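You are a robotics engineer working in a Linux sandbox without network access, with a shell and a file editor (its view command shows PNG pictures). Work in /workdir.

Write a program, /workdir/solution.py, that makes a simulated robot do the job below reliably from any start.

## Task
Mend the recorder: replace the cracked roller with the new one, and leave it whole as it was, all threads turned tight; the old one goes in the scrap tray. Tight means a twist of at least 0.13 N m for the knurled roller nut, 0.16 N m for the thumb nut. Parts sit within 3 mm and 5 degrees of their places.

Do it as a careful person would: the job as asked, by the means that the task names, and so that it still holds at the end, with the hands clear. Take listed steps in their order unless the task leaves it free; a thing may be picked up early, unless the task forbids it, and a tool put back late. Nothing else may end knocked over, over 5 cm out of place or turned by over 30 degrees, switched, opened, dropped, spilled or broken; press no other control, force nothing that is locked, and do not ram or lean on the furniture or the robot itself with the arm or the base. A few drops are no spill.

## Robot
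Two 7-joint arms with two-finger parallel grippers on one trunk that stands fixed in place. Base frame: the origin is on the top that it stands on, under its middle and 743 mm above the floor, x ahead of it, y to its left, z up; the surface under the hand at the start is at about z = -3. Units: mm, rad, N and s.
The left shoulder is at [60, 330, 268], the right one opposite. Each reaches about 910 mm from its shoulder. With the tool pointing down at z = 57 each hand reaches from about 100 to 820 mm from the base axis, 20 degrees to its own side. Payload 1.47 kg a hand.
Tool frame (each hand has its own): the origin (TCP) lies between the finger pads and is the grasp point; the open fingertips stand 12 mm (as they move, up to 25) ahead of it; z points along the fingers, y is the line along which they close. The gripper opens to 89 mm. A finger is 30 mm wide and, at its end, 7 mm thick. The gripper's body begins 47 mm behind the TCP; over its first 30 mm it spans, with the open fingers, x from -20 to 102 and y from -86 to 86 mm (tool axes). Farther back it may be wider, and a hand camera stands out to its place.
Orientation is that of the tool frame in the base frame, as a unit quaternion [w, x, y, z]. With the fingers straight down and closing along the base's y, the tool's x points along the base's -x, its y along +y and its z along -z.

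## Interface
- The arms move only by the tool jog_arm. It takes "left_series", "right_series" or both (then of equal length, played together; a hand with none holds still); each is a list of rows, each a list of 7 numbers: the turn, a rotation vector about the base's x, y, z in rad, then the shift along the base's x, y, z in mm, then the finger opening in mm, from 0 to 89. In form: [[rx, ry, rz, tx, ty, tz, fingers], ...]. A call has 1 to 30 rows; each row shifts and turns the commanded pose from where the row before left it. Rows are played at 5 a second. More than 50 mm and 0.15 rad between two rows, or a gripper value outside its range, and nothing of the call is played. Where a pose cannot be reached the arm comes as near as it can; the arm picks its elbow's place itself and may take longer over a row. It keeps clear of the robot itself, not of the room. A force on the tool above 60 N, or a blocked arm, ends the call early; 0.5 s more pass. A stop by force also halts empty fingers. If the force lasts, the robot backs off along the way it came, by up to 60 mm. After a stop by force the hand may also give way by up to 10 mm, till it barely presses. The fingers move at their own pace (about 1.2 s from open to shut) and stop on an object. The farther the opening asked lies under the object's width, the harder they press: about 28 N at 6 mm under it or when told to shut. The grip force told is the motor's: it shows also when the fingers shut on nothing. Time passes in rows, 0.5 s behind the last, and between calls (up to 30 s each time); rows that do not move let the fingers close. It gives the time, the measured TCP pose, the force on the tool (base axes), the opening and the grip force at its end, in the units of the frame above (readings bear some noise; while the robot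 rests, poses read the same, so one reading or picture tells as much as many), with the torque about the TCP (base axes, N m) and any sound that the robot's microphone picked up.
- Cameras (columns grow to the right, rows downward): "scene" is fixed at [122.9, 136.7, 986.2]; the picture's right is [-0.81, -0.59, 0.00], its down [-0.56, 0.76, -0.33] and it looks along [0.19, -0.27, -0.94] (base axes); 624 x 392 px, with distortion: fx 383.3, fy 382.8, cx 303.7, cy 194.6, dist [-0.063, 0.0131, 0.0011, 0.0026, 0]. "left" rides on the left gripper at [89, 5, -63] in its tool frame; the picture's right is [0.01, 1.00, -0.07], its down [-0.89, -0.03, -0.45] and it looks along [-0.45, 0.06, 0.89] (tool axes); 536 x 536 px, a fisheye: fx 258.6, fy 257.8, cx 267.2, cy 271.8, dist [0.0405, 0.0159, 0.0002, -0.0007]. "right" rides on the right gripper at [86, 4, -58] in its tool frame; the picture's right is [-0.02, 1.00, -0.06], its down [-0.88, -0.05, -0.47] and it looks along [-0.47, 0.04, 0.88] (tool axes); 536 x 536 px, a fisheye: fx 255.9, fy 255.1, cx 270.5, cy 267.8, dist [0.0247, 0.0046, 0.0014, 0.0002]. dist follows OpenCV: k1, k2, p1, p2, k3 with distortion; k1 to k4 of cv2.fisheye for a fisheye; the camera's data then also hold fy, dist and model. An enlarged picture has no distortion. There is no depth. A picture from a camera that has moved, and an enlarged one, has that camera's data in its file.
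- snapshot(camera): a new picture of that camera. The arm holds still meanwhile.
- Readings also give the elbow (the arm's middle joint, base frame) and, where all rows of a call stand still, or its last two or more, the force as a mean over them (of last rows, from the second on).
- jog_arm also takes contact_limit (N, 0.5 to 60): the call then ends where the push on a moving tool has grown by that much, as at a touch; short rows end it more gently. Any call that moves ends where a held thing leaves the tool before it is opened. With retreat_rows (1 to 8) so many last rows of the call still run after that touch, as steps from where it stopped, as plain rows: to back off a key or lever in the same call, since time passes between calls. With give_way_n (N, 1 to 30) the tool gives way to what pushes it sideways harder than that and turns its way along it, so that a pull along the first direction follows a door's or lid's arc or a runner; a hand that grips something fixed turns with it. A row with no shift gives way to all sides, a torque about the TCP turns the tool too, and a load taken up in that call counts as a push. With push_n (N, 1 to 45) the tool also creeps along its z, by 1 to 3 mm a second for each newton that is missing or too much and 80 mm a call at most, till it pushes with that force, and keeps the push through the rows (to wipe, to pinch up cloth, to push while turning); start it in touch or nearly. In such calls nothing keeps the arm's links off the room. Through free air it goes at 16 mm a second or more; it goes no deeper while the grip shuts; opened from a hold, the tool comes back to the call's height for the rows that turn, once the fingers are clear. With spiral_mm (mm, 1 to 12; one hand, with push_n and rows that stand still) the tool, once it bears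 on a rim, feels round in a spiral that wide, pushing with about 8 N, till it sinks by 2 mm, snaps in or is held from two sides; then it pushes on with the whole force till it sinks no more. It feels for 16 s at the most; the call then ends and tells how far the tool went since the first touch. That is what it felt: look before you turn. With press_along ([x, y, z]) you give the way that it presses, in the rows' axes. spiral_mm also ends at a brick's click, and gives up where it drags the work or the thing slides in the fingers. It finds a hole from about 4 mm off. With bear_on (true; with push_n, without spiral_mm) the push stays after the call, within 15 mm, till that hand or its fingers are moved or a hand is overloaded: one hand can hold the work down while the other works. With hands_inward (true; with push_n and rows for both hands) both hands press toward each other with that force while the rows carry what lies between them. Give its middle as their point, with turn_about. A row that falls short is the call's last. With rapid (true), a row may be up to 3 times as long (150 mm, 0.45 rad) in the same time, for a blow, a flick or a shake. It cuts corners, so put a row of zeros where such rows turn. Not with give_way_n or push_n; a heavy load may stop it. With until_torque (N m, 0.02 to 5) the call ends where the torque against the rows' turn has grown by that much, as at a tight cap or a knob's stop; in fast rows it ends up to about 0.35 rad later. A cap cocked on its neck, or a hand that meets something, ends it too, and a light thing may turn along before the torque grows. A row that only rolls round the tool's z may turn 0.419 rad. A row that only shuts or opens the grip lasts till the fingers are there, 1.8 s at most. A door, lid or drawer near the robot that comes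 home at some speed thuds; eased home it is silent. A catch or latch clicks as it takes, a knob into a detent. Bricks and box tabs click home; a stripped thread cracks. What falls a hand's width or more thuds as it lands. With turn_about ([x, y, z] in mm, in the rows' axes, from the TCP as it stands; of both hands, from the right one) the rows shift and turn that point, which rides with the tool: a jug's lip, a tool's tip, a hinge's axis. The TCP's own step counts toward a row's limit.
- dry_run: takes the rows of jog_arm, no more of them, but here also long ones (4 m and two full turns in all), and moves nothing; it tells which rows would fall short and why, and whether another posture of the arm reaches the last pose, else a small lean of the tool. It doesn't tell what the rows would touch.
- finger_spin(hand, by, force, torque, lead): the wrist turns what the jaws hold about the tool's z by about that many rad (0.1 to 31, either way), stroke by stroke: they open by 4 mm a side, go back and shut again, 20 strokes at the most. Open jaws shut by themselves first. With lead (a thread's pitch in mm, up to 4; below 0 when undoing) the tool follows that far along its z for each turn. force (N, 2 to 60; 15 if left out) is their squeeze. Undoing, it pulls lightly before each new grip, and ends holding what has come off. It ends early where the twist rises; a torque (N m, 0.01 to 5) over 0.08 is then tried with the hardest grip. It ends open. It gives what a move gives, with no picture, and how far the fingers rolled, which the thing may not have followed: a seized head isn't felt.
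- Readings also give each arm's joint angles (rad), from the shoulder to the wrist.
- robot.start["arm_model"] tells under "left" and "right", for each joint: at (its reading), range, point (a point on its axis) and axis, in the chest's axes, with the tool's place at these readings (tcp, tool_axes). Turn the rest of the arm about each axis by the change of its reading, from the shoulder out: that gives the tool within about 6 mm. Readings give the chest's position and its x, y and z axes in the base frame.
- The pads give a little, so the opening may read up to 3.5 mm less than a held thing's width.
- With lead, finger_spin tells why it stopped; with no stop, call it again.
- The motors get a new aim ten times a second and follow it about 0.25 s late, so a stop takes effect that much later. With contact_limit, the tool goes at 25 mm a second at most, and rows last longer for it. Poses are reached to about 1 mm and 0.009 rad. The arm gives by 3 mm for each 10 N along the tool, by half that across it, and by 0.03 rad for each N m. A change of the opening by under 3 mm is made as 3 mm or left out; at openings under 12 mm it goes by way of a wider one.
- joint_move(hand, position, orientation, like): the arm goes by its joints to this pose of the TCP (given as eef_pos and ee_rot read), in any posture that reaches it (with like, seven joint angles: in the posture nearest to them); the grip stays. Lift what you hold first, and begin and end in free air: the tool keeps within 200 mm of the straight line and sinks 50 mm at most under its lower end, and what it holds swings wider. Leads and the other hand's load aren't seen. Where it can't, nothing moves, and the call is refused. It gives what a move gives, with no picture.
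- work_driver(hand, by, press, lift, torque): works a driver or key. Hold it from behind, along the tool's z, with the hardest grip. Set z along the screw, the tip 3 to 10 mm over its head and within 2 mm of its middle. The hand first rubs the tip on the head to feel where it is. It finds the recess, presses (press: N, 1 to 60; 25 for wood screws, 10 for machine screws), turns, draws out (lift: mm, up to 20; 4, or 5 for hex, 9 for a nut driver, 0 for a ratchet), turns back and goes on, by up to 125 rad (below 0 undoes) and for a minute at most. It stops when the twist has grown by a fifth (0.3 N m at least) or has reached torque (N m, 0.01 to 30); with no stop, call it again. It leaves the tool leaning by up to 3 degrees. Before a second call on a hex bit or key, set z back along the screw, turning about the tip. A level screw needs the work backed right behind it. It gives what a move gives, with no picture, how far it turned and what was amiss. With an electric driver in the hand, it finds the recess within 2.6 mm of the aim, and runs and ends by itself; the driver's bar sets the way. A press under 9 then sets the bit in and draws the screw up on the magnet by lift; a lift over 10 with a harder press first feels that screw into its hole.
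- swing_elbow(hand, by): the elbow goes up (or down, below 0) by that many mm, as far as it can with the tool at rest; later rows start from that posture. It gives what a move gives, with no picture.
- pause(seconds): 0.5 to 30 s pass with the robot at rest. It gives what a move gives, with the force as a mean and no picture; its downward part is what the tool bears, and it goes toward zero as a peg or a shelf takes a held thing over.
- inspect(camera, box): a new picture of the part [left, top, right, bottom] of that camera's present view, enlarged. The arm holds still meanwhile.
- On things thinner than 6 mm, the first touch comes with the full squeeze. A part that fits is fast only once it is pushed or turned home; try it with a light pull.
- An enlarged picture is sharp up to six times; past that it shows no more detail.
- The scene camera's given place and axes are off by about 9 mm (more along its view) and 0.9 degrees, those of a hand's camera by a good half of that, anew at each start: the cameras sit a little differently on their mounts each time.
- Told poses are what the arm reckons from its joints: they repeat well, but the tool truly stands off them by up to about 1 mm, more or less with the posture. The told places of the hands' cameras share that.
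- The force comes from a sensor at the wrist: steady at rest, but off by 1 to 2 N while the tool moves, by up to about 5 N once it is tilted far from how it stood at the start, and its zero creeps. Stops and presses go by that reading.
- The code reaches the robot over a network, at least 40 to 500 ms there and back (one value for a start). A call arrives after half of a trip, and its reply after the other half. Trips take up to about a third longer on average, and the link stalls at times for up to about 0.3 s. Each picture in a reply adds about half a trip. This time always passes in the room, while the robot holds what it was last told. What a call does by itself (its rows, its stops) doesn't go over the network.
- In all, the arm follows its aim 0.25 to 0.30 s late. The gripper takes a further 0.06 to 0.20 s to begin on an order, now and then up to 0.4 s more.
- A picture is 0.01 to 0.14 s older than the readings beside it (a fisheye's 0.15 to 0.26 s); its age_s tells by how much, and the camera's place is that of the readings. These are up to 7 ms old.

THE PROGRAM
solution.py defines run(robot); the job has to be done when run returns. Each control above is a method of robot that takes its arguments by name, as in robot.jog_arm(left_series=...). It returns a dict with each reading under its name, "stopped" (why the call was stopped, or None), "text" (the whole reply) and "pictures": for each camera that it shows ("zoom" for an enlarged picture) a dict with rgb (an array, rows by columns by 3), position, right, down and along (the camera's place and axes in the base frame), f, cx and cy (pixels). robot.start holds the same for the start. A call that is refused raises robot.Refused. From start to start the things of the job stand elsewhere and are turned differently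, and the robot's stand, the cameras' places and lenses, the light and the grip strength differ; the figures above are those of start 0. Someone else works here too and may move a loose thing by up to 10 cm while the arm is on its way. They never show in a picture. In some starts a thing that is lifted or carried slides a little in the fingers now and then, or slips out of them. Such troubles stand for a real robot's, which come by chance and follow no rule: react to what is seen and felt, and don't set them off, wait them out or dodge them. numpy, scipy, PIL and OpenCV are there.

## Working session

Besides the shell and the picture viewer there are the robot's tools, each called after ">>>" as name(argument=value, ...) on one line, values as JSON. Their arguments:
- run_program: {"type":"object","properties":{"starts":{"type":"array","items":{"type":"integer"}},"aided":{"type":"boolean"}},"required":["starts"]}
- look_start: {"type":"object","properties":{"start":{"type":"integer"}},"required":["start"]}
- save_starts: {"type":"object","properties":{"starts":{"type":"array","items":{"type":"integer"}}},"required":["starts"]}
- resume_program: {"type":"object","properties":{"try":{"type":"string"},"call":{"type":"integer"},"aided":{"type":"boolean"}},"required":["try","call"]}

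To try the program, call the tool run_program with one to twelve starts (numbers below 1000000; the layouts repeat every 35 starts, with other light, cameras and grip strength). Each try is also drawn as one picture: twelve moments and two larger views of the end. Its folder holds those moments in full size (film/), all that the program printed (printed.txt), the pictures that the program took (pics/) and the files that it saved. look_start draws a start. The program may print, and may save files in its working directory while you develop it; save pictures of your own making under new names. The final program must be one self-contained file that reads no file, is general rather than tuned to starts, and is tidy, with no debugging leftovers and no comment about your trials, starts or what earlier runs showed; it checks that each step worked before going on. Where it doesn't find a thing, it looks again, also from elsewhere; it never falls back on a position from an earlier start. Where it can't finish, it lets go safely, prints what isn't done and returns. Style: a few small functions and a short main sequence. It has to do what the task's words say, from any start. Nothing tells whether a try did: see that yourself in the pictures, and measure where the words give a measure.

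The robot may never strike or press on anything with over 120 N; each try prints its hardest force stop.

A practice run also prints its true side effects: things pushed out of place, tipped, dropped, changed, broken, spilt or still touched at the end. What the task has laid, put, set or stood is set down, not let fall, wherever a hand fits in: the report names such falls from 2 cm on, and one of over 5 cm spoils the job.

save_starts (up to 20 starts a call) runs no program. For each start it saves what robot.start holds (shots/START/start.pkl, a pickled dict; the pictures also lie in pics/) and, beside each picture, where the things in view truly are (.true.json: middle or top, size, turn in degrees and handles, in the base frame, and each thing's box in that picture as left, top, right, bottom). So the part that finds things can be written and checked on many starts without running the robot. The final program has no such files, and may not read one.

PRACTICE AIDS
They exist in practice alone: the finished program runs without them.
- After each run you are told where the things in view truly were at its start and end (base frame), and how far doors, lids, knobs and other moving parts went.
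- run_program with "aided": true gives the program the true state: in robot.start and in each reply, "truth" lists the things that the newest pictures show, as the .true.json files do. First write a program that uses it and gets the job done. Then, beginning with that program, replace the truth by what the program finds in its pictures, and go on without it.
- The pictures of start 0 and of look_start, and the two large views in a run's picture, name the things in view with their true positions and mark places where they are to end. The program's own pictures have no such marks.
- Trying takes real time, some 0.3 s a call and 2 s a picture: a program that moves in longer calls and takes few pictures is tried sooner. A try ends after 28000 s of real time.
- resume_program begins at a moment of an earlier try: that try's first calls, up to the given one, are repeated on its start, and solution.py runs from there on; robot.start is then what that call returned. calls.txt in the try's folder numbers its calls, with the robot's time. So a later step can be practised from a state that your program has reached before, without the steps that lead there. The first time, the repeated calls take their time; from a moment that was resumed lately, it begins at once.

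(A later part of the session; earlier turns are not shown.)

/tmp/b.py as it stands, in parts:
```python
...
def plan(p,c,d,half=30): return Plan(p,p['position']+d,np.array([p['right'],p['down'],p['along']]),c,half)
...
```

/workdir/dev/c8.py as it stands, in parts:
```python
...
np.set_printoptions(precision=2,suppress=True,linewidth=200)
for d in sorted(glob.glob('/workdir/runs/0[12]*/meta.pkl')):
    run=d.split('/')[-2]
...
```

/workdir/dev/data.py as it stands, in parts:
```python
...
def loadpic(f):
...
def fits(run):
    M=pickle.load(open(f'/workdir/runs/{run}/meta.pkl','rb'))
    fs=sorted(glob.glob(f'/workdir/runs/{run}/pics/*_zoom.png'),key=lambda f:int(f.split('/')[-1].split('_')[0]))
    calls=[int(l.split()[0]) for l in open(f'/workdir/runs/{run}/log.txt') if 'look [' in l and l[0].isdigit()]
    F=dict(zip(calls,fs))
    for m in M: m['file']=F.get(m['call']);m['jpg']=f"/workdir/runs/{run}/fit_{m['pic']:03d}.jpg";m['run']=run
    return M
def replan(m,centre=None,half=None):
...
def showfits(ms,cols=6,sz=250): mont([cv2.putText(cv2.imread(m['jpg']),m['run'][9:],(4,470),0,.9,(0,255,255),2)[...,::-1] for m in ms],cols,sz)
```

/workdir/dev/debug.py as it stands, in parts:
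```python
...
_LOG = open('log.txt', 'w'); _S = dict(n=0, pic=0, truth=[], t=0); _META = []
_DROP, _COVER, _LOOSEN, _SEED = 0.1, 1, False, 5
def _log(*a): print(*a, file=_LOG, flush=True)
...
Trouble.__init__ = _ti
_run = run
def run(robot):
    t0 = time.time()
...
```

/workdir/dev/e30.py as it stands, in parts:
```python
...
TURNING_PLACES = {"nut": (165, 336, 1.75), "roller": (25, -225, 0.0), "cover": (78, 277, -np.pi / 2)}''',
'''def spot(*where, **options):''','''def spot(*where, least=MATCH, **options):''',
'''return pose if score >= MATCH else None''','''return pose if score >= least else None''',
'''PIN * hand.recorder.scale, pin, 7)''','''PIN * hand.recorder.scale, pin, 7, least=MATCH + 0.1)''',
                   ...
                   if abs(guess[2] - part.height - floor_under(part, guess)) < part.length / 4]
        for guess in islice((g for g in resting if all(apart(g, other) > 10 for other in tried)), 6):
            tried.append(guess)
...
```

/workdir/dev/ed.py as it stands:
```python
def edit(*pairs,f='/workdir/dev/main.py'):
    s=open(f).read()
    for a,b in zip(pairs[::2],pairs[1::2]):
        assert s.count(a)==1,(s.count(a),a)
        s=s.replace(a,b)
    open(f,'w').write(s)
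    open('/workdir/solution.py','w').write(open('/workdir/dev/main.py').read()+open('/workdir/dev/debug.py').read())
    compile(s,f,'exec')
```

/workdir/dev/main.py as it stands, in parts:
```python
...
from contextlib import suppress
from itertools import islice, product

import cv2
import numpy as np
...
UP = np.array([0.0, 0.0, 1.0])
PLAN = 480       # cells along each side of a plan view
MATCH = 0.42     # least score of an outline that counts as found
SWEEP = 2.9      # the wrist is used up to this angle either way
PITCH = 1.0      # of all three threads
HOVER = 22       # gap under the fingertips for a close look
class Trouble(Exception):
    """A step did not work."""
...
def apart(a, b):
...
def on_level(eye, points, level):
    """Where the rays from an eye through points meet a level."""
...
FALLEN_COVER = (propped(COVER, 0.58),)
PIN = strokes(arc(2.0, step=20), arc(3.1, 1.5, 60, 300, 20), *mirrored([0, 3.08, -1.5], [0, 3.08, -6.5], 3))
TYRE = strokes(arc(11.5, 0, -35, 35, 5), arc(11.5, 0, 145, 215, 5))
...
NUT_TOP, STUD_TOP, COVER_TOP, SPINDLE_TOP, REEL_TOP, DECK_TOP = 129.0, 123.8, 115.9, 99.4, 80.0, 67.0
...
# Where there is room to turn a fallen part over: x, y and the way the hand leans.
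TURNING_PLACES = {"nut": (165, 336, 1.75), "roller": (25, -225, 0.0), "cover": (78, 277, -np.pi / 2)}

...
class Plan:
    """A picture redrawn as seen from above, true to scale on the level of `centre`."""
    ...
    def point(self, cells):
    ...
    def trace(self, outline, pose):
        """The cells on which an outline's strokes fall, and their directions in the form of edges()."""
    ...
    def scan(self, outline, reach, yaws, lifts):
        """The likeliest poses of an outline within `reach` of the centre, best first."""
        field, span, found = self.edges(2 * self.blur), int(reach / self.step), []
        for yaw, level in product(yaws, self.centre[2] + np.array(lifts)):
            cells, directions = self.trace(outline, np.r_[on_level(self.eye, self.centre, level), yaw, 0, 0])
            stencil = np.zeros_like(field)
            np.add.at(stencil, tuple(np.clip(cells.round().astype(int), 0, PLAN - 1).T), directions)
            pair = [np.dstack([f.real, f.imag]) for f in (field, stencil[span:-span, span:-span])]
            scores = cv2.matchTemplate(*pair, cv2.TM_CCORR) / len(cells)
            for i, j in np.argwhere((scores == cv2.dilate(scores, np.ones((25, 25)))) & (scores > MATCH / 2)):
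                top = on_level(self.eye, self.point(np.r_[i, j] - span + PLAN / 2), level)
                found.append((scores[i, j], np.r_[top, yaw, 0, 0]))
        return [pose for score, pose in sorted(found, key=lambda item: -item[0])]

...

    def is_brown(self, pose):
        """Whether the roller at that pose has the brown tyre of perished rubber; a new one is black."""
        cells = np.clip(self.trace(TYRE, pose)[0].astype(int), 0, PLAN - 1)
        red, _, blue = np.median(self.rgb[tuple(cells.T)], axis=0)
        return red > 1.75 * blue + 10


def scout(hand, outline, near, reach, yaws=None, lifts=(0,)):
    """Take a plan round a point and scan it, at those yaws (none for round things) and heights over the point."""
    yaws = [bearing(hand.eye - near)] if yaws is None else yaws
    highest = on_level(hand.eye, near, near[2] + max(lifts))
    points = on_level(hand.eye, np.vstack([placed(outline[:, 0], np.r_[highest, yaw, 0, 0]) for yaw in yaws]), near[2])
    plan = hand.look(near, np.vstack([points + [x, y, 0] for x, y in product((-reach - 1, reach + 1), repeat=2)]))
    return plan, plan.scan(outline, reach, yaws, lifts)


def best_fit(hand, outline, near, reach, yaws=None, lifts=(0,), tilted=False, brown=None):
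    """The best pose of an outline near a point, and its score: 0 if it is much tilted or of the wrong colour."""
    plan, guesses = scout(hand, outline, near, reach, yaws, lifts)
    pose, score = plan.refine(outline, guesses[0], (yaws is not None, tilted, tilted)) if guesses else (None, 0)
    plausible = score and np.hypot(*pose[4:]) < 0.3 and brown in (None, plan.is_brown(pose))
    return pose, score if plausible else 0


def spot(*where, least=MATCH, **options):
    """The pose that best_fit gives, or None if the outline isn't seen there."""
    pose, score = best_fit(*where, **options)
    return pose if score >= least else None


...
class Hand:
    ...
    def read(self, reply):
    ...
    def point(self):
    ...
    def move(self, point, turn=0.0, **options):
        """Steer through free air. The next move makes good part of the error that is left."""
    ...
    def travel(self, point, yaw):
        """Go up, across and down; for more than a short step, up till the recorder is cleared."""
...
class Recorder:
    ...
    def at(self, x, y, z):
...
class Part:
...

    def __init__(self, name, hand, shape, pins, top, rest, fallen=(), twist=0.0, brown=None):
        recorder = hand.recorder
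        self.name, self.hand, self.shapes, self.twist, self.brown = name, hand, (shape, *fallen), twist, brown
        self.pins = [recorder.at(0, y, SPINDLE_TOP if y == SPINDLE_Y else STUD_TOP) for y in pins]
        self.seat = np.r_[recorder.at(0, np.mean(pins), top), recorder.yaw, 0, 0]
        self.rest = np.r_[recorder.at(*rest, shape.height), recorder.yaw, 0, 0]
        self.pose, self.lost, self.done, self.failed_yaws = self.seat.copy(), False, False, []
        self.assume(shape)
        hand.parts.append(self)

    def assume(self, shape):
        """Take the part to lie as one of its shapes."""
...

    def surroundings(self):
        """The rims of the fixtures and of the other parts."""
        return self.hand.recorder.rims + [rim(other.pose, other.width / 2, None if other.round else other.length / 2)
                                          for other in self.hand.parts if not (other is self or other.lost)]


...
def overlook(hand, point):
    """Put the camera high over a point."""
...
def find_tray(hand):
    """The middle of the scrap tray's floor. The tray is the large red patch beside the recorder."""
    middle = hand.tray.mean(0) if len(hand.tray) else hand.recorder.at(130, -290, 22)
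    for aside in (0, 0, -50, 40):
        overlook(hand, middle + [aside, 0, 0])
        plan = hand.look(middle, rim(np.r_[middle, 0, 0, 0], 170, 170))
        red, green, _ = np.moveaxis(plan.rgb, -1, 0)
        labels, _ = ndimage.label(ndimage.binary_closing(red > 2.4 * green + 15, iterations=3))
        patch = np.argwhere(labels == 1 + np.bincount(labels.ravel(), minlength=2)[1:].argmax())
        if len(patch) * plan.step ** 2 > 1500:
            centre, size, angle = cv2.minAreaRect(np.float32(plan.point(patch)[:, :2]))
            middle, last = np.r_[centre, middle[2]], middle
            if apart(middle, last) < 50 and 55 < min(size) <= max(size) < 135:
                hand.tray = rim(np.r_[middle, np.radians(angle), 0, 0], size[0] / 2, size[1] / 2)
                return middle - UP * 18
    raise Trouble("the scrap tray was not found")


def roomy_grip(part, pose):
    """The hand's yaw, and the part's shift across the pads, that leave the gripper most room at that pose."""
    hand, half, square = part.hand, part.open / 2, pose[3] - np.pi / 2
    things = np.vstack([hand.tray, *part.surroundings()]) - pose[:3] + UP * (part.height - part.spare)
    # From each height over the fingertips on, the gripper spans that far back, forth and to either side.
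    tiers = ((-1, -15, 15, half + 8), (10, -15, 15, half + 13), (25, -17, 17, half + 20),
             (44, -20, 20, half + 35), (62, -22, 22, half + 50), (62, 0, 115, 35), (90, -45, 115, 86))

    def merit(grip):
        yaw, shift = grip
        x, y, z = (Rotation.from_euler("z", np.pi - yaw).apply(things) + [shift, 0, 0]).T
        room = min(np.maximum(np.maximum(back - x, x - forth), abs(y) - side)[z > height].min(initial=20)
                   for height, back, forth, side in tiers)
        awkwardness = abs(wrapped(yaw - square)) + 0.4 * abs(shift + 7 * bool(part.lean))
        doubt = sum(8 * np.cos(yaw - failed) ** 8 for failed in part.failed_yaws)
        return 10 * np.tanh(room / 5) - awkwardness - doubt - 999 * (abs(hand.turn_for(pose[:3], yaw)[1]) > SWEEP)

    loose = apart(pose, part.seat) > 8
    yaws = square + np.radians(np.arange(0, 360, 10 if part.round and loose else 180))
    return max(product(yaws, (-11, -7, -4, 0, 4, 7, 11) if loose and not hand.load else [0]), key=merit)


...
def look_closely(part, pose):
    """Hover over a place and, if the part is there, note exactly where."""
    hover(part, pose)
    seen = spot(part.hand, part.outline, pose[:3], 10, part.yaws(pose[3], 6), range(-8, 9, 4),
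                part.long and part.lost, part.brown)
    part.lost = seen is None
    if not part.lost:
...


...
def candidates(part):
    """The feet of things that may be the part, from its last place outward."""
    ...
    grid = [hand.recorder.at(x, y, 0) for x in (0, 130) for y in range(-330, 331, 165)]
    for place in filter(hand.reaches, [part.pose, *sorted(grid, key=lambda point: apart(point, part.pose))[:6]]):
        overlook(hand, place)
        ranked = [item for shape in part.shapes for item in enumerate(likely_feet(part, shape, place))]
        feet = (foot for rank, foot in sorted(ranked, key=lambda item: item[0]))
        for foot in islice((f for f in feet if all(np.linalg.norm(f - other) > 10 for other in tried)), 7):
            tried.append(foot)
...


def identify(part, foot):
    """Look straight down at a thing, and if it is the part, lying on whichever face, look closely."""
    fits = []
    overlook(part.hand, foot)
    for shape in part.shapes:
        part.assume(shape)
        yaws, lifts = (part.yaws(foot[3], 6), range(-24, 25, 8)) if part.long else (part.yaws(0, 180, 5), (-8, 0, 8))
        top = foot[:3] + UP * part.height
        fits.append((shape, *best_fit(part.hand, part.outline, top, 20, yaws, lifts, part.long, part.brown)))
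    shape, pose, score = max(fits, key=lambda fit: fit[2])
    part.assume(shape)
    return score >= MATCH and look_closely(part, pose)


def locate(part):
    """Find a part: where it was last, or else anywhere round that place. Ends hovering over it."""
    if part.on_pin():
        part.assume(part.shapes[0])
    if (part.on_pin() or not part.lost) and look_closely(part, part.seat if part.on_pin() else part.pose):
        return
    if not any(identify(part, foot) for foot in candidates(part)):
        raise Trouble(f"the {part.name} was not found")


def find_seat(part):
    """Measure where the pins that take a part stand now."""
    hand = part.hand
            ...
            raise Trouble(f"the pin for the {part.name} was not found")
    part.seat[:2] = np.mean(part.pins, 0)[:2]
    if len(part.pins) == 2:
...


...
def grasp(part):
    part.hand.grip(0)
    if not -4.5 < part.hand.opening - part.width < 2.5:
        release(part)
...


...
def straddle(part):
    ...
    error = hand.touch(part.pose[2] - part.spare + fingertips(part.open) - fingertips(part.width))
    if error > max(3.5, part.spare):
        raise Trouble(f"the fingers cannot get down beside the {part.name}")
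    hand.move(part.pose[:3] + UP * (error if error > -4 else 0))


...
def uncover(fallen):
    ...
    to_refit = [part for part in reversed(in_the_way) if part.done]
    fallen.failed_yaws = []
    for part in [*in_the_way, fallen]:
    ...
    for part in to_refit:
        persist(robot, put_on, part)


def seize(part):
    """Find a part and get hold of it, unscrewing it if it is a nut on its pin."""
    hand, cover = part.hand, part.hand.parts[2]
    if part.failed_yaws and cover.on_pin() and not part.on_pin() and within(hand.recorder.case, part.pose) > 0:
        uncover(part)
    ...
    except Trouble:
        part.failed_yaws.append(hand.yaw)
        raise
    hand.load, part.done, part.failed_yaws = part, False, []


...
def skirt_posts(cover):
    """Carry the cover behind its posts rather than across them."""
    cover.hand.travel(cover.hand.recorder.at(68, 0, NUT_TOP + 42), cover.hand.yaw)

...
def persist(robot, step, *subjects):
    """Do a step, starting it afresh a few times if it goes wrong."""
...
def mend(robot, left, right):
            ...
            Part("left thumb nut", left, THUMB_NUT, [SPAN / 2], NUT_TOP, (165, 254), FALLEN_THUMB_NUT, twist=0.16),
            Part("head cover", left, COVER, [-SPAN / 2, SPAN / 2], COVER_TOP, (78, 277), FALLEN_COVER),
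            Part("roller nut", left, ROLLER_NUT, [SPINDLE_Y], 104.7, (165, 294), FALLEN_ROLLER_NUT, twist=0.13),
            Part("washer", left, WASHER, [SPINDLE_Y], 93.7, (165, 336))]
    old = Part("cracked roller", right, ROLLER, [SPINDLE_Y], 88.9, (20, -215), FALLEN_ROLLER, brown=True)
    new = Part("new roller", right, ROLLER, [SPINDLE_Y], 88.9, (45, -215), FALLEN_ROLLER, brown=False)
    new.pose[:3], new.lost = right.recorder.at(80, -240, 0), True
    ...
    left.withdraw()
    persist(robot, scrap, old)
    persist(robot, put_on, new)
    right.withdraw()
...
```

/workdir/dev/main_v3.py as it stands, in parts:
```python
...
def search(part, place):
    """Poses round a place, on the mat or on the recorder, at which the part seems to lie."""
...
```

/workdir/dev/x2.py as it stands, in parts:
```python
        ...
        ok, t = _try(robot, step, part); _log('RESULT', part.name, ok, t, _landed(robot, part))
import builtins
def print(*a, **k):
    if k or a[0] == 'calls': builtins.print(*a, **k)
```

View /workdir/dev/m.png

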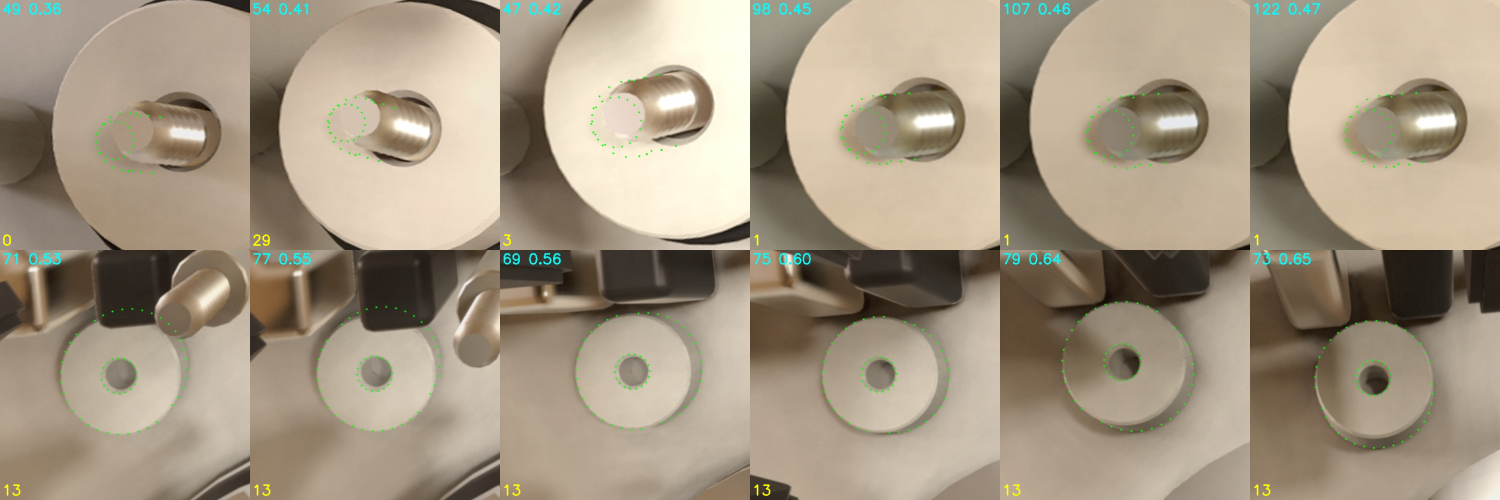

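```bash
cd /workdir/dev && cat > c10.py <<'E'
from data import *
import collections
D=collections.defaultdict(list);bad=[]
for d in sorted(glob.glob('/workdir/runs/02[2-4]*/meta.pkl')):
    run=d.split('/')[-2];F=fits(run);G=[];last=-9
    for m in F:
        if 'identify>best_fit' in m['where']:
            if m['call']-last>1: G.append([])
            G[-1].append(m);last=m['call']
    known={}
    for g in G:
        m=max(g,key=lambda m:m['score']*(np.hypot(*m['pose'][4:])<.3))
        key=m['part'].replace('left ','').replace('right ','')
        if 'uncover' in m['where']: continue
        T=[t for t in m['truth'] if key.split()[-1]==t['name'].split()[-1] and 'centre' in t]
        t=min(T,key=lambda t:np.linalg.norm(np.array(t['centre'][:2])-m['pose'][:2])) if T else None
        ok=t and np.linalg.norm(np.array(t['centre'][:2])-m['pose'][:2])<(16 if 'cover' in key else 5)
        kind=('true' if key in t['name'] else 'twin') if ok else 'false'
        D[key,kind,int(round(t['tilt']/30)*30) if ok else [x is m for x in g].index(True)].append(m['score'])
        if not ok and m['score']>.42: bad.append(m)
for k in sorted(D): print(*k,len(D[k]),np.percentile(D[k],[0,25,50,75,90,97,100]).round(2))
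u={}
for m in sorted(bad,key=lambda m:-m['score']): u.setdefault((m['run'],m['part'],*(m['pose'][:2]/30).round()),m)
showfits(list(u.values())[:24],8,190)
E
python3 c10.py
```

```text
cracked roller false 0 1 [0.67 0.67 0.67 0.67 0.67 0.67 0.67]
cracked roller false 1 4 [0.41 0.51 0.55 0.56 0.59 0.6  0.61]
cracked roller true 0 2 [0.59 0.6  0.6  0.61 0.62 0.62 0.62]
cracked roller true 180 1 [0.67 0.67 0.67 0.67 0.67 0.67 0.67]
cracked roller twin 0 4 [0.63 0.68 0.7  0.71 0.71 0.71 0.71]
head cover false 0 737 [0.15 0.33 0.36 0.39 0.42 0.45 0.9 ]
head cover false 1 22 [0.19 0.31 0.39 0.45 0.46 0.48 0.49]
head cover false 2 1 [0.64 0.64 0.64 0.64 0.64 0.64 0.64]
head cover true 0 12 [0.46 0.6  0.64 0.74 0.82 0.84 0.85]
head cover true 30 85 [0.16 0.29 0.35 0.39 0.5  0.56 0.79]
head cover true 60 3 [0.3  0.3  0.31 0.31 0.31 0.32 0.32]
new roller true 0 18 [0.61 0.67 0.7  0.72 0.74 0.75 0.76]
new roller true 180 2 [0.7  0.72 0.73 0.75 0.75 0.76 0.76]
roller nut false 0 30 [0.11 0.2  0.28 0.31 0.35 0.39 0.47]
roller nut false 1 12 [0.19 0.29 0.32 0.36 0.39 0.4  0.4 ]
roller nut false 2 17 [0.2  0.3  0.32 0.4  0.42 0.43 0.44]
roller nut true 0 15 [0.69 0.77 0.81 0.86 0.91 0.92 0.93]
roller nut true 90 10 [0.28 0.47 0.49 0.56 0.57 0.58 0.58]
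roller nut true 180 6 [0.6  0.72 0.74 0.76 0.77 0.78 0.78]
thumb nut false 0 57 [0.12 0.17 0.27 0.33 0.37 0.42 0.43]
thumb nut false 1 10 [0.32 0.36 0.37 0.39 0.42 0.42 0.42]
thumb nut false 2 31 [0.29 0.33 0.37 0.47 0.5  0.51 0.53]
thumb nut true 0 39 [0.4  0.79 0.83 0.86 0.89 0.92 0.92]
thumb nut true 90 12 [0.41 0.61 0.62 0.64 0.65 0.65 0.65]
thumb nut true 180 8 [0.58 0.68 0.76 0.82 0.82 0.82 0.82]
washer false 0 637 [0.09 0.18 0.2  0.24 0.29 0.34 0.55]
washer true 0 8 [0.64 0.67 0.71 0.73 0.73 0.73 0.73]
washer true 30 12 [0.42 0.44 0.44 0.45 0.46 0.46 0.47]
washer true 120 23 [0.18 0.22 0.25 0.26 0.27 0.28 0.3 ]
washer true 150 11 [0.44 0.45 0.45 0.46 0.46 0.46 0.47]
washer true 180 1 [0.7 0.7 0.7 0.7 0.7 0.7 0.7]
```

View /workdir/dev/m.png

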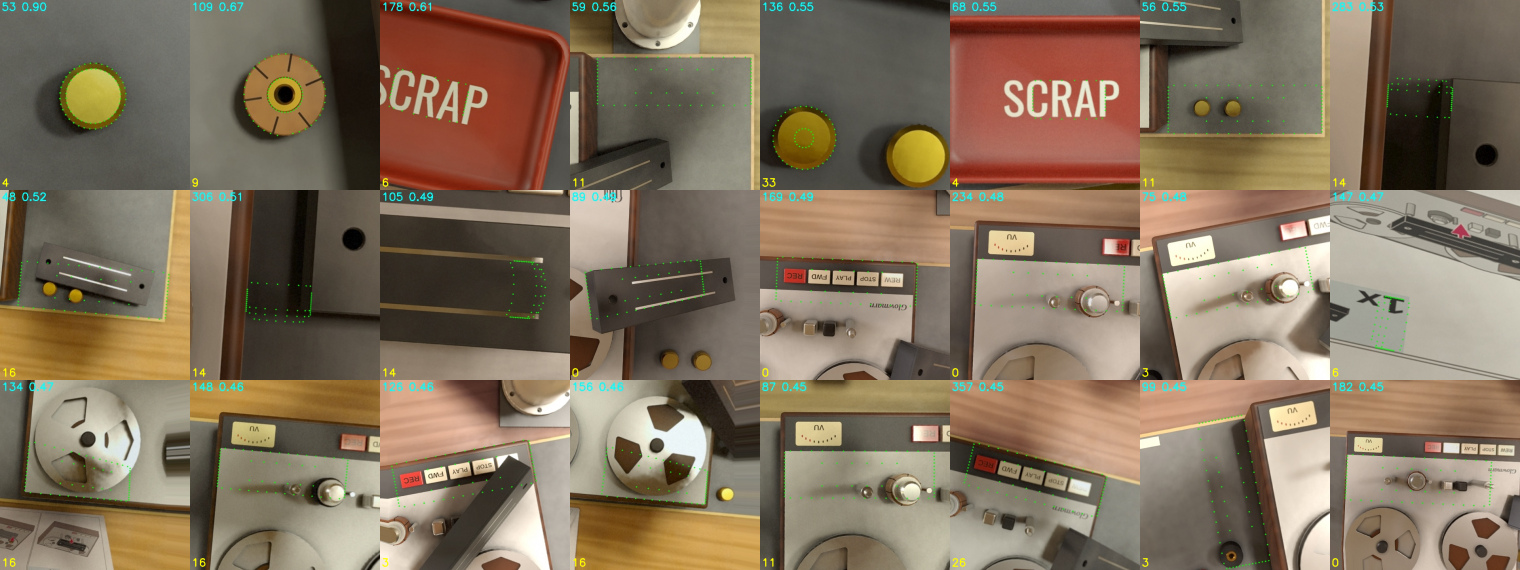

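```bash
cd /workdir/dev && cp main.py main_v5.py && cat > e32.py <<'E'
from ed import edit
s=open('main.py').read()
cut=lambda a,b:s[s.index(a):s.index(b)]
edit('SWEEP = 2.9 ','CLEAR = 0.58     # score at which a search looks no further\nSWEEP = 2.9 ',
cut('    def is_brown','def scout'),'''    def tyre_colour(self, pose):
        """The colour where a roller at that pose has its tyre. Perished rubber is brown, the scrap tray red."""
        cells = np.clip(self.trace(TYRE, pose)[0].astype(int), 0, PLAN - 1)
        rgb = np.median(self.rgb[tuple(cells.T)], axis=0)
        return "red" if is_red(rgb) else "brown" if rgb[0] > 1.75 * rgb[2] + 10 else "black"


def is_red(rgb):
    return rgb[..., 0] > 2.4 * rgb[..., 1] + 15


''',
'tilted=False, brown=None):','tilted=False, colour=None):',
'brown in (None, plan.is_brown(pose))','colour in (None, plan.tyre_colour(pose))',
'twist=0.0, brown=None):','twist=0.0, colour=None):',
'self.twist, self.brown = name, hand, (shape, *fallen), twist, brown','self.twist, self.colour = name, hand, (shape, *fallen), twist, colour',
'part.long and part.lost, part.brown)','part.long and part.lost, part.colour)',
'brown=True','colour="brown"','brown=False','colour="black"',
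'''        red, green, _ = np.moveaxis(plan.rgb, -1, 0)
        labels, _ = ndimage.label(ndimage.binary_closing(red > 2.4 * green + 15, iterations=3))''',
'''        labels, _ = ndimage.label(ndimage.binary_closing(is_red(plan.rgb), iterations=3))''',
'self.done, self.failed_yaws =','self.done, self.failed_grips =',
'for failed in part.failed_yaws)','for failed in part.failed_yaws(pose))',
'''    def surroundings(self):''','''    def failed_yaws(self, pose):
        """The hand's yaws in the grips that failed at that place."""
        return [yaw for place, yaw in self.failed_grips if apart(place, pose) < 12]

    def surroundings(self):''',
'''    return max(product(yaws, (-11, -7, -4, 0, 4, 7, 11) if loose and not hand.load else [0]), key=merit)''',
'''    shifts = np.linspace(-1, 1, 7) * (27 if part.long else 11) if loose and not hand.load else [0]
    return max(product(yaws, shifts), key=merit)''',
'sorted(grid, key=lambda point: apart(point, part.pose))[:6]','sorted(grid, key=lambda point: apart(point, part.pose))[:5]',
'for other in tried)), 7):','for other in tried)), 6):',
cut('def identify','def locate'),'''def identify(part, foot):
    """Look straight down at a thing; tells the score, shape and pose with which the part matches it best."""
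    fits = []
    overlook(part.hand, foot)
    for shape in part.shapes:
        part.assume(shape)
        yaws, lifts = (part.yaws(foot[3], 9), range(-24, 25, 8)) if part.long else (part.yaws(0, 180, 5), (-8, 0, 8))
        top = foot[:3] + UP * part.height
        pose, score = best_fit(part.hand, part.outline, top, 20, yaws, lifts, part.long, part.colour)
        fits.append((score and score - 0.03 * len(part.failed_yaws(pose)), shape, pose))
    return max(fits, key=itemgetter(0))


def matches(part):
    """How the part may lie: clear matches as soon as they are seen, then the doubtful ones, best first."""
    doubtful = []
    for foot in candidates(part):
        match = identify(part, foot)
        if match[0] >= CLEAR:
            yield match
        elif match[0] > MATCH / 2:
            doubtful.append(match)
    yield from sorted(doubtful, key=itemgetter(0), reverse=True)[:3]


''',
'''    if not any(identify(part, foot) for foot in candidates(part)):
        raise Trouble(f"the {part.name} was not found")
''','''    for score, shape, pose in matches(part):
        part.assume(shape)
        if look_closely(part, pose):
            return
    raise Trouble(f"the {part.name} was not found")
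''',
'key=lambda item: item[0]))','key=itemgetter(0)))',
'sorted(found, key=lambda item: -item[0])','sorted(found, key=itemgetter(0), reverse=True)',
'import islice, product\n','import islice, product\nfrom operator import itemgetter\n',
cut('def find_seat','    part.seat[:2] = np.mean'),'''def sight_pin(hand, pin, above):
    """A pin's tip as seen from three sides, since from one of them its shadow may pass for it."""
    hand.travel(above, hand.recorder.yaw - np.pi / 2)
    for wrist in np.clip(hand.wrist, 0.5 - SWEEP, SWEEP - 0.5) + np.array([-0.5, 0, 0.5]):
        hand.move(above, wrist - hand.wrist)
        seen = spot(hand, PIN * hand.recorder.scale, pin, 7)
        if seen is not None and abs(seen[2] - pin[2]) < 4:
            yield on_level(hand.eye, seen[:3], pin[2])


def find_seat(part):
    """Measure where the pins that take a part stand now."""
    part.assume(part.shapes[0])
    part.hand.offset, part.hand.jaws = part.offset, part.open
    for pin in part.pins:
        sightings = list(sight_pin(part.hand, pin, pin + UP * (HOVER + part.height + 9)))
        if not sightings:
            raise Trouble(f"the pin for the {part.name} was not found")
        pin[:] = np.median(sightings, 0)
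''',
'def spot(*where, least=MATCH, **options):','def spot(*where, **options):',
'score >= least else None','score >= MATCH else None',
'part.hand.opening - part.width < 2.5:','part.hand.opening - part.width < 0.13 * part.width:',
'max(3.5, part.spare):','max(3.5, 1.6 * part.spare):',
'UP * (error if error > -4 else 0)','UP * (min(error, 6) if error > -4 else 0)',
'fallen.failed_yaws = []','fallen.failed_grips = []',
'    if part.failed_yaws and cover','    if part.failed_grips and cover',
'''        part.failed_yaws.append(hand.yaw)
''','''        part.failed_grips.append((part.pose.copy(), hand.yaw))
        part.lost = True
''',
'part.done, part.failed_yaws = part','part.done, part.failed_grips = part',
'"cover": (78, 277,','"cover": (66, 280,','(78, 277), FALLEN_COVER','(66, 255), FALLEN_COVER','at(68, 0, NUT_TOP + 42)','at(66, 0, NUT_TOP + 42)',
'''    persist(robot, scrap, old)
''','''    persist(robot, locate, new)
    persist(robot, scrap, old)
''',
'''        persist(robot, put_on, part)


def let_go''','''        persist(robot, put_on, part)
    if not all(part.done for part in kept):
        raise Trouble("a part that came off again is not back on")


def let_go''')
E
python3 e32.py; sed -i 's/brown=None/colour=None/g; s/is_brown/tyre_colour/' fake.py; python3 fake.py 2>&1 | tail -3; awk 'length>120' main.py; cat > c11.py <<'E'
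from data import *
from main import *
import collections
D=collections.defaultdict(list);W=collections.defaultdict(list)
for d in sorted(glob.glob('/workdir/runs/0[12]*/meta.pkl')):
    run=d.split('/')[-2]
    if int(run[:3])<18: continue
    for m in fits(run):
        if (m['part'] or '').endswith('roller') and 'find_seat' not in m['where'] and m['score']>.42 and len(m['pose'])==6:
            T=[t for t in m['truth'] if t['name'].endswith('roller') and np.linalg.norm(np.array(t['centre'][:2])-m['pose'][:2])<3]
            if T:
                pl=replan(m);c=np.clip(pl.trace(TYRE,m['pose'])[0].astype(int),0,PLAN-1);r,g,b=np.median(pl.rgb[tuple(c.T)],axis=0);D[T[0]['name']].append([(r-15)/g,(r-10)/b])
    for l in open(f'/workdir/runs/{run}/log.txt'):
        if 'find_seat>travel' in l: W[l.split()[2]].append(float(l.split('j7 ')[1].split()[0]))
for k,v in D.items(): print(k,len(v),np.percentile(v,[0,5,50,95,100],axis=0).T.round(2))
for k,v in W.items(): print(k,np.percentile(v,[0,10,50,90,100]).round(2))
E
python3 c11.py
```

```text
The right thumb nut is tight at 0.30 N m.
The recorder is mended.
365
cracked roller 100 [[1.12 1.25 1.56 1.81 2.24]
 [1.94 2.45 3.31 5.76 7.18]]
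new roller 291 [[-2.55 -0.29  0.51  0.81  0.94]
 [-1.71  0.27  0.88  1.16  1.33]]
r [-2.37 -0.68 -0.55 -0.36  2.34]
l [-2.81  0.92  1.94  2.37  3.04]
```

```bash
cd /workdir/dev && cat > e33.py <<'E'
from ed import edit
s=open('main.py').read()
cut=lambda a,b:s[s.index(a):s.index(b)]
edit(cut('    def tyre_colour','def scout'),'''    def tyre_colour(self, pose):
        """The colour of the tyre of a roller at that pose; perished rubber is brown."""
        cells = np.clip(self.trace(TYRE, pose)[0].astype(int), 0, PLAN - 1)
        red, _, blue = np.median(self.rgb[tuple(cells.T)], axis=0)
        return "brown" if red > 1.6 * blue + 10 else "black"


''',
'''        labels, _ = ndimage.label(ndimage.binary_closing(is_red(plan.rgb), iterations=3))''',
'''        red, green, _ = np.moveaxis(plan.rgb, -1, 0)
        labels, _ = ndimage.label(ndimage.binary_closing(red > 2.4 * green + 15, iterations=3))''')
edit("= 0.1, 1, False, 5","= 0.15, 0.7, False, 6",f='/workdir/dev/debug.py')
edit("_run = run\n","""import builtins
_SAID = []
def print(*a, **k):
    if k or a[0] == 'calls': return builtins.print(*a, **k)
    t = a[0].replace('Trying again: the ', '').replace(' out of the fingers', '')
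    if _SAID[-2:] != [t, t] and 'is tight' not in t: builtins.print(t)
    _SAID.append(t)
_run = run
""",f='/workdir/dev/debug.py')
E
python3 e33.py; python3 fake.py 2>&1 | tail -2; cat > c12.py <<'E'
from data import *
# margin of the tray's colour rule in the find_tray pictures
out=[]
for d in sorted(glob.glob('/workdir/runs/0[12]*/log.txt')):
    run=d.split('/')[-2]
    if int(run[:3])<18: continue
    fs=sorted(glob.glob(f'/workdir/runs/{run}/pics/*_zoom.png'),key=lambda f:int(f.split('/')[-1].split('_')[0]))
    L=[l for l in open(d) if 'look [' in l and l[0].isdigit()]
    F=[f for l,f in zip(L,fs) if 'find_tray' in l]
    if F:
        im=cv2.imread(F[0]).astype(float);q=(im[...,2]-15)/(im[...,1]+.1)
        from scipy import ndimage
        lab,_=ndimage.label(ndimage.binary_closing(q>2.4,iterations=3));m=lab==1+np.bincount(lab.ravel())[1:].argmax()
        hull=cv2.fillConvexPoly(np.zeros(m.shape,np.uint8),cv2.convexHull(np.argwhere(m)[:,::-1].astype(np.int32)),1)>0
        out.append((round(float(np.percentile(q[hull],25)),1),round(float(np.percentile(q[~hull],97)),1),len(F)))
print(sorted(out))
E
python3 c12.py
```

```text
The recorder is mended.
365
[(1.9, 1.4, 2), (2.1, 1.2, 2), (2.1, 1.3, 12), (2.2, 1.3, 2), (2.2, 1.4, 2), (2.2, 1.5, 2), (2.2, 1.5, 5), (2.3, 1.4, 2), (2.3, 1.4, 2), (2.3, 1.4, 2), (2.3, 1.5, 2), (2.3, 1.5, 2), (2.3, 1.5, 8), (2.4, 1.4, 3), (2.4, 1.4, 5), (2.4, 1.4, 14), (2.4, 1.5, 2), (2.4, 1.5, 4), (2.4, 1.6, 2), (2.4, 1.6, 2), (2.5, 1.3, 2), (2.5, 1.3, 4), (2.5, 1.4, 9), (2.5, 1.6, 2), (2.6, 1.4, 2), (2.6, 1.4, 3), (2.6, 1.9, 3), (2.7, 1.5, 2), (2.7, 1.5, 2), (2.8, 1.5, 2), (2.8, 1.5, 2), (2.9, 1.4, 2), (2.9, 1.5, 2), (2.9, 1.5, 2), (2.9, 1.6, 2), (3.1, 1.4, 2), (3.1, 1.5, 2), (3.1, 1.6, 3), (3.2, 1.4, 4), (3.2, 1.5, 2), (5.3, 1.8, 2)]
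```

```bash
cd /workdir/dev && cat > c12.py <<'E'
from data import *
from main import *
import re
TH=np.arange(1.6,3.5,.1)
print(' '*14,''.join(str(round(t*10)%10) for t in TH))
for d in sorted(glob.glob('/workdir/runs/0[12]*/log.txt')):
    run=d.split('/')[-2]
    if int(run[:3])<18: continue
    fs=sorted(glob.glob(f'/workdir/runs/{run}/pics/*_zoom.png'),key=lambda f:int(f.split('/')[-1].split('_')[0]))
    txt=open(d).read();L=[l for l in txt.split('\n') if 'look [' in l and l[0].isdigit()]
    F=[f for l,f in zip(L,fs) if 'find_tray' in l]
    t=re.search(r'TRUE scrap tray (\[.*?\])',txt)
    if F and t:
        c=np.array(eval(t.group(1)))+[0,0,10];p=loadpic(F[0]);pl=Plan(p,p['position'],np.array([p['right'],p['down'],p['along']]),c+[-25,0,0],170)
        red,green,_=np.moveaxis(pl.rgb,-1,0);s=''
        for th in TH:
            labels,_=ndimage.label(ndimage.binary_closing(red>th*green+15,iterations=3))
            patch=np.argwhere(labels==1+np.bincount(labels.ravel(),minlength=2)[1:].argmax());ch='.'
            if len(patch)*pl.step**2>1500:
                ce,size,an=cv2.minAreaRect(np.float32(pl.point(patch)[:,:2]));e=apart(np.array(ce),c)
                ch='s' if not 55<min(size)<=max(size)<135 else '#' if e<7 else 'X'
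            s+=ch
        print(f'{run:14}',s)
E
python3 c12.py
```

```text
               6789012345678901234
018_start0     ###################
018_start15    ###################
018_start17    ##################.
018_start2     ###################
018_start22    ###################
018_start3     ###################
018_start32    ###################
018_start8     ###################
019_start1     ###################
019_start10    ###################
019_start13    ##################.
019_start9     ##########X########
020_start18    ################...
020_start19    XXXXXXXXXXXXXXXXX..
020_start20    s##################
020_start21    XXXXXXXXXXXXXXXX...
020_start24    ###################
020_start25    ###################
020_start27    XXXXXXXXXXXXXXXXXXX
020_start28    ###################
020_start29    ###################
020_start30    #X######XXXXXXXXXXX
020_start31    XXXXXXXXXXXXXXXXXXX
023_start0     ##################.
023_start11    XXXX######.........
023_start15    ###################
023_start19    XXXXXXXXXXXXXXXXX..
023_start26    ##################.
023_start3     ###################
023_start33    ##################.
023_start5     ############X##XXXX
023_start6     ##################.
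023_start9     ###################
024_start0     ##################.
024_start10    ###################
024_start16    X##################
024_start22    ###################
024_start26    ##################.
024_start34    ###################
024_start4     ##############.....
024_start7     ###XXXXXXXXXXXXXX..
```

```bash
cd /workdir/dev && python3 -c "
from ed import edit
edit('red > 2.4 * green + 15','red > 2.1 * green + 15')" && python3 fake.py | tail -2; grep -n "_DROP, _COVER" ../solution.py
```

```text
The recorder is mended.
365
929:_DROP, _COVER, _LOOSEN, _SEED = 0.15, 0.7, False, 6
```

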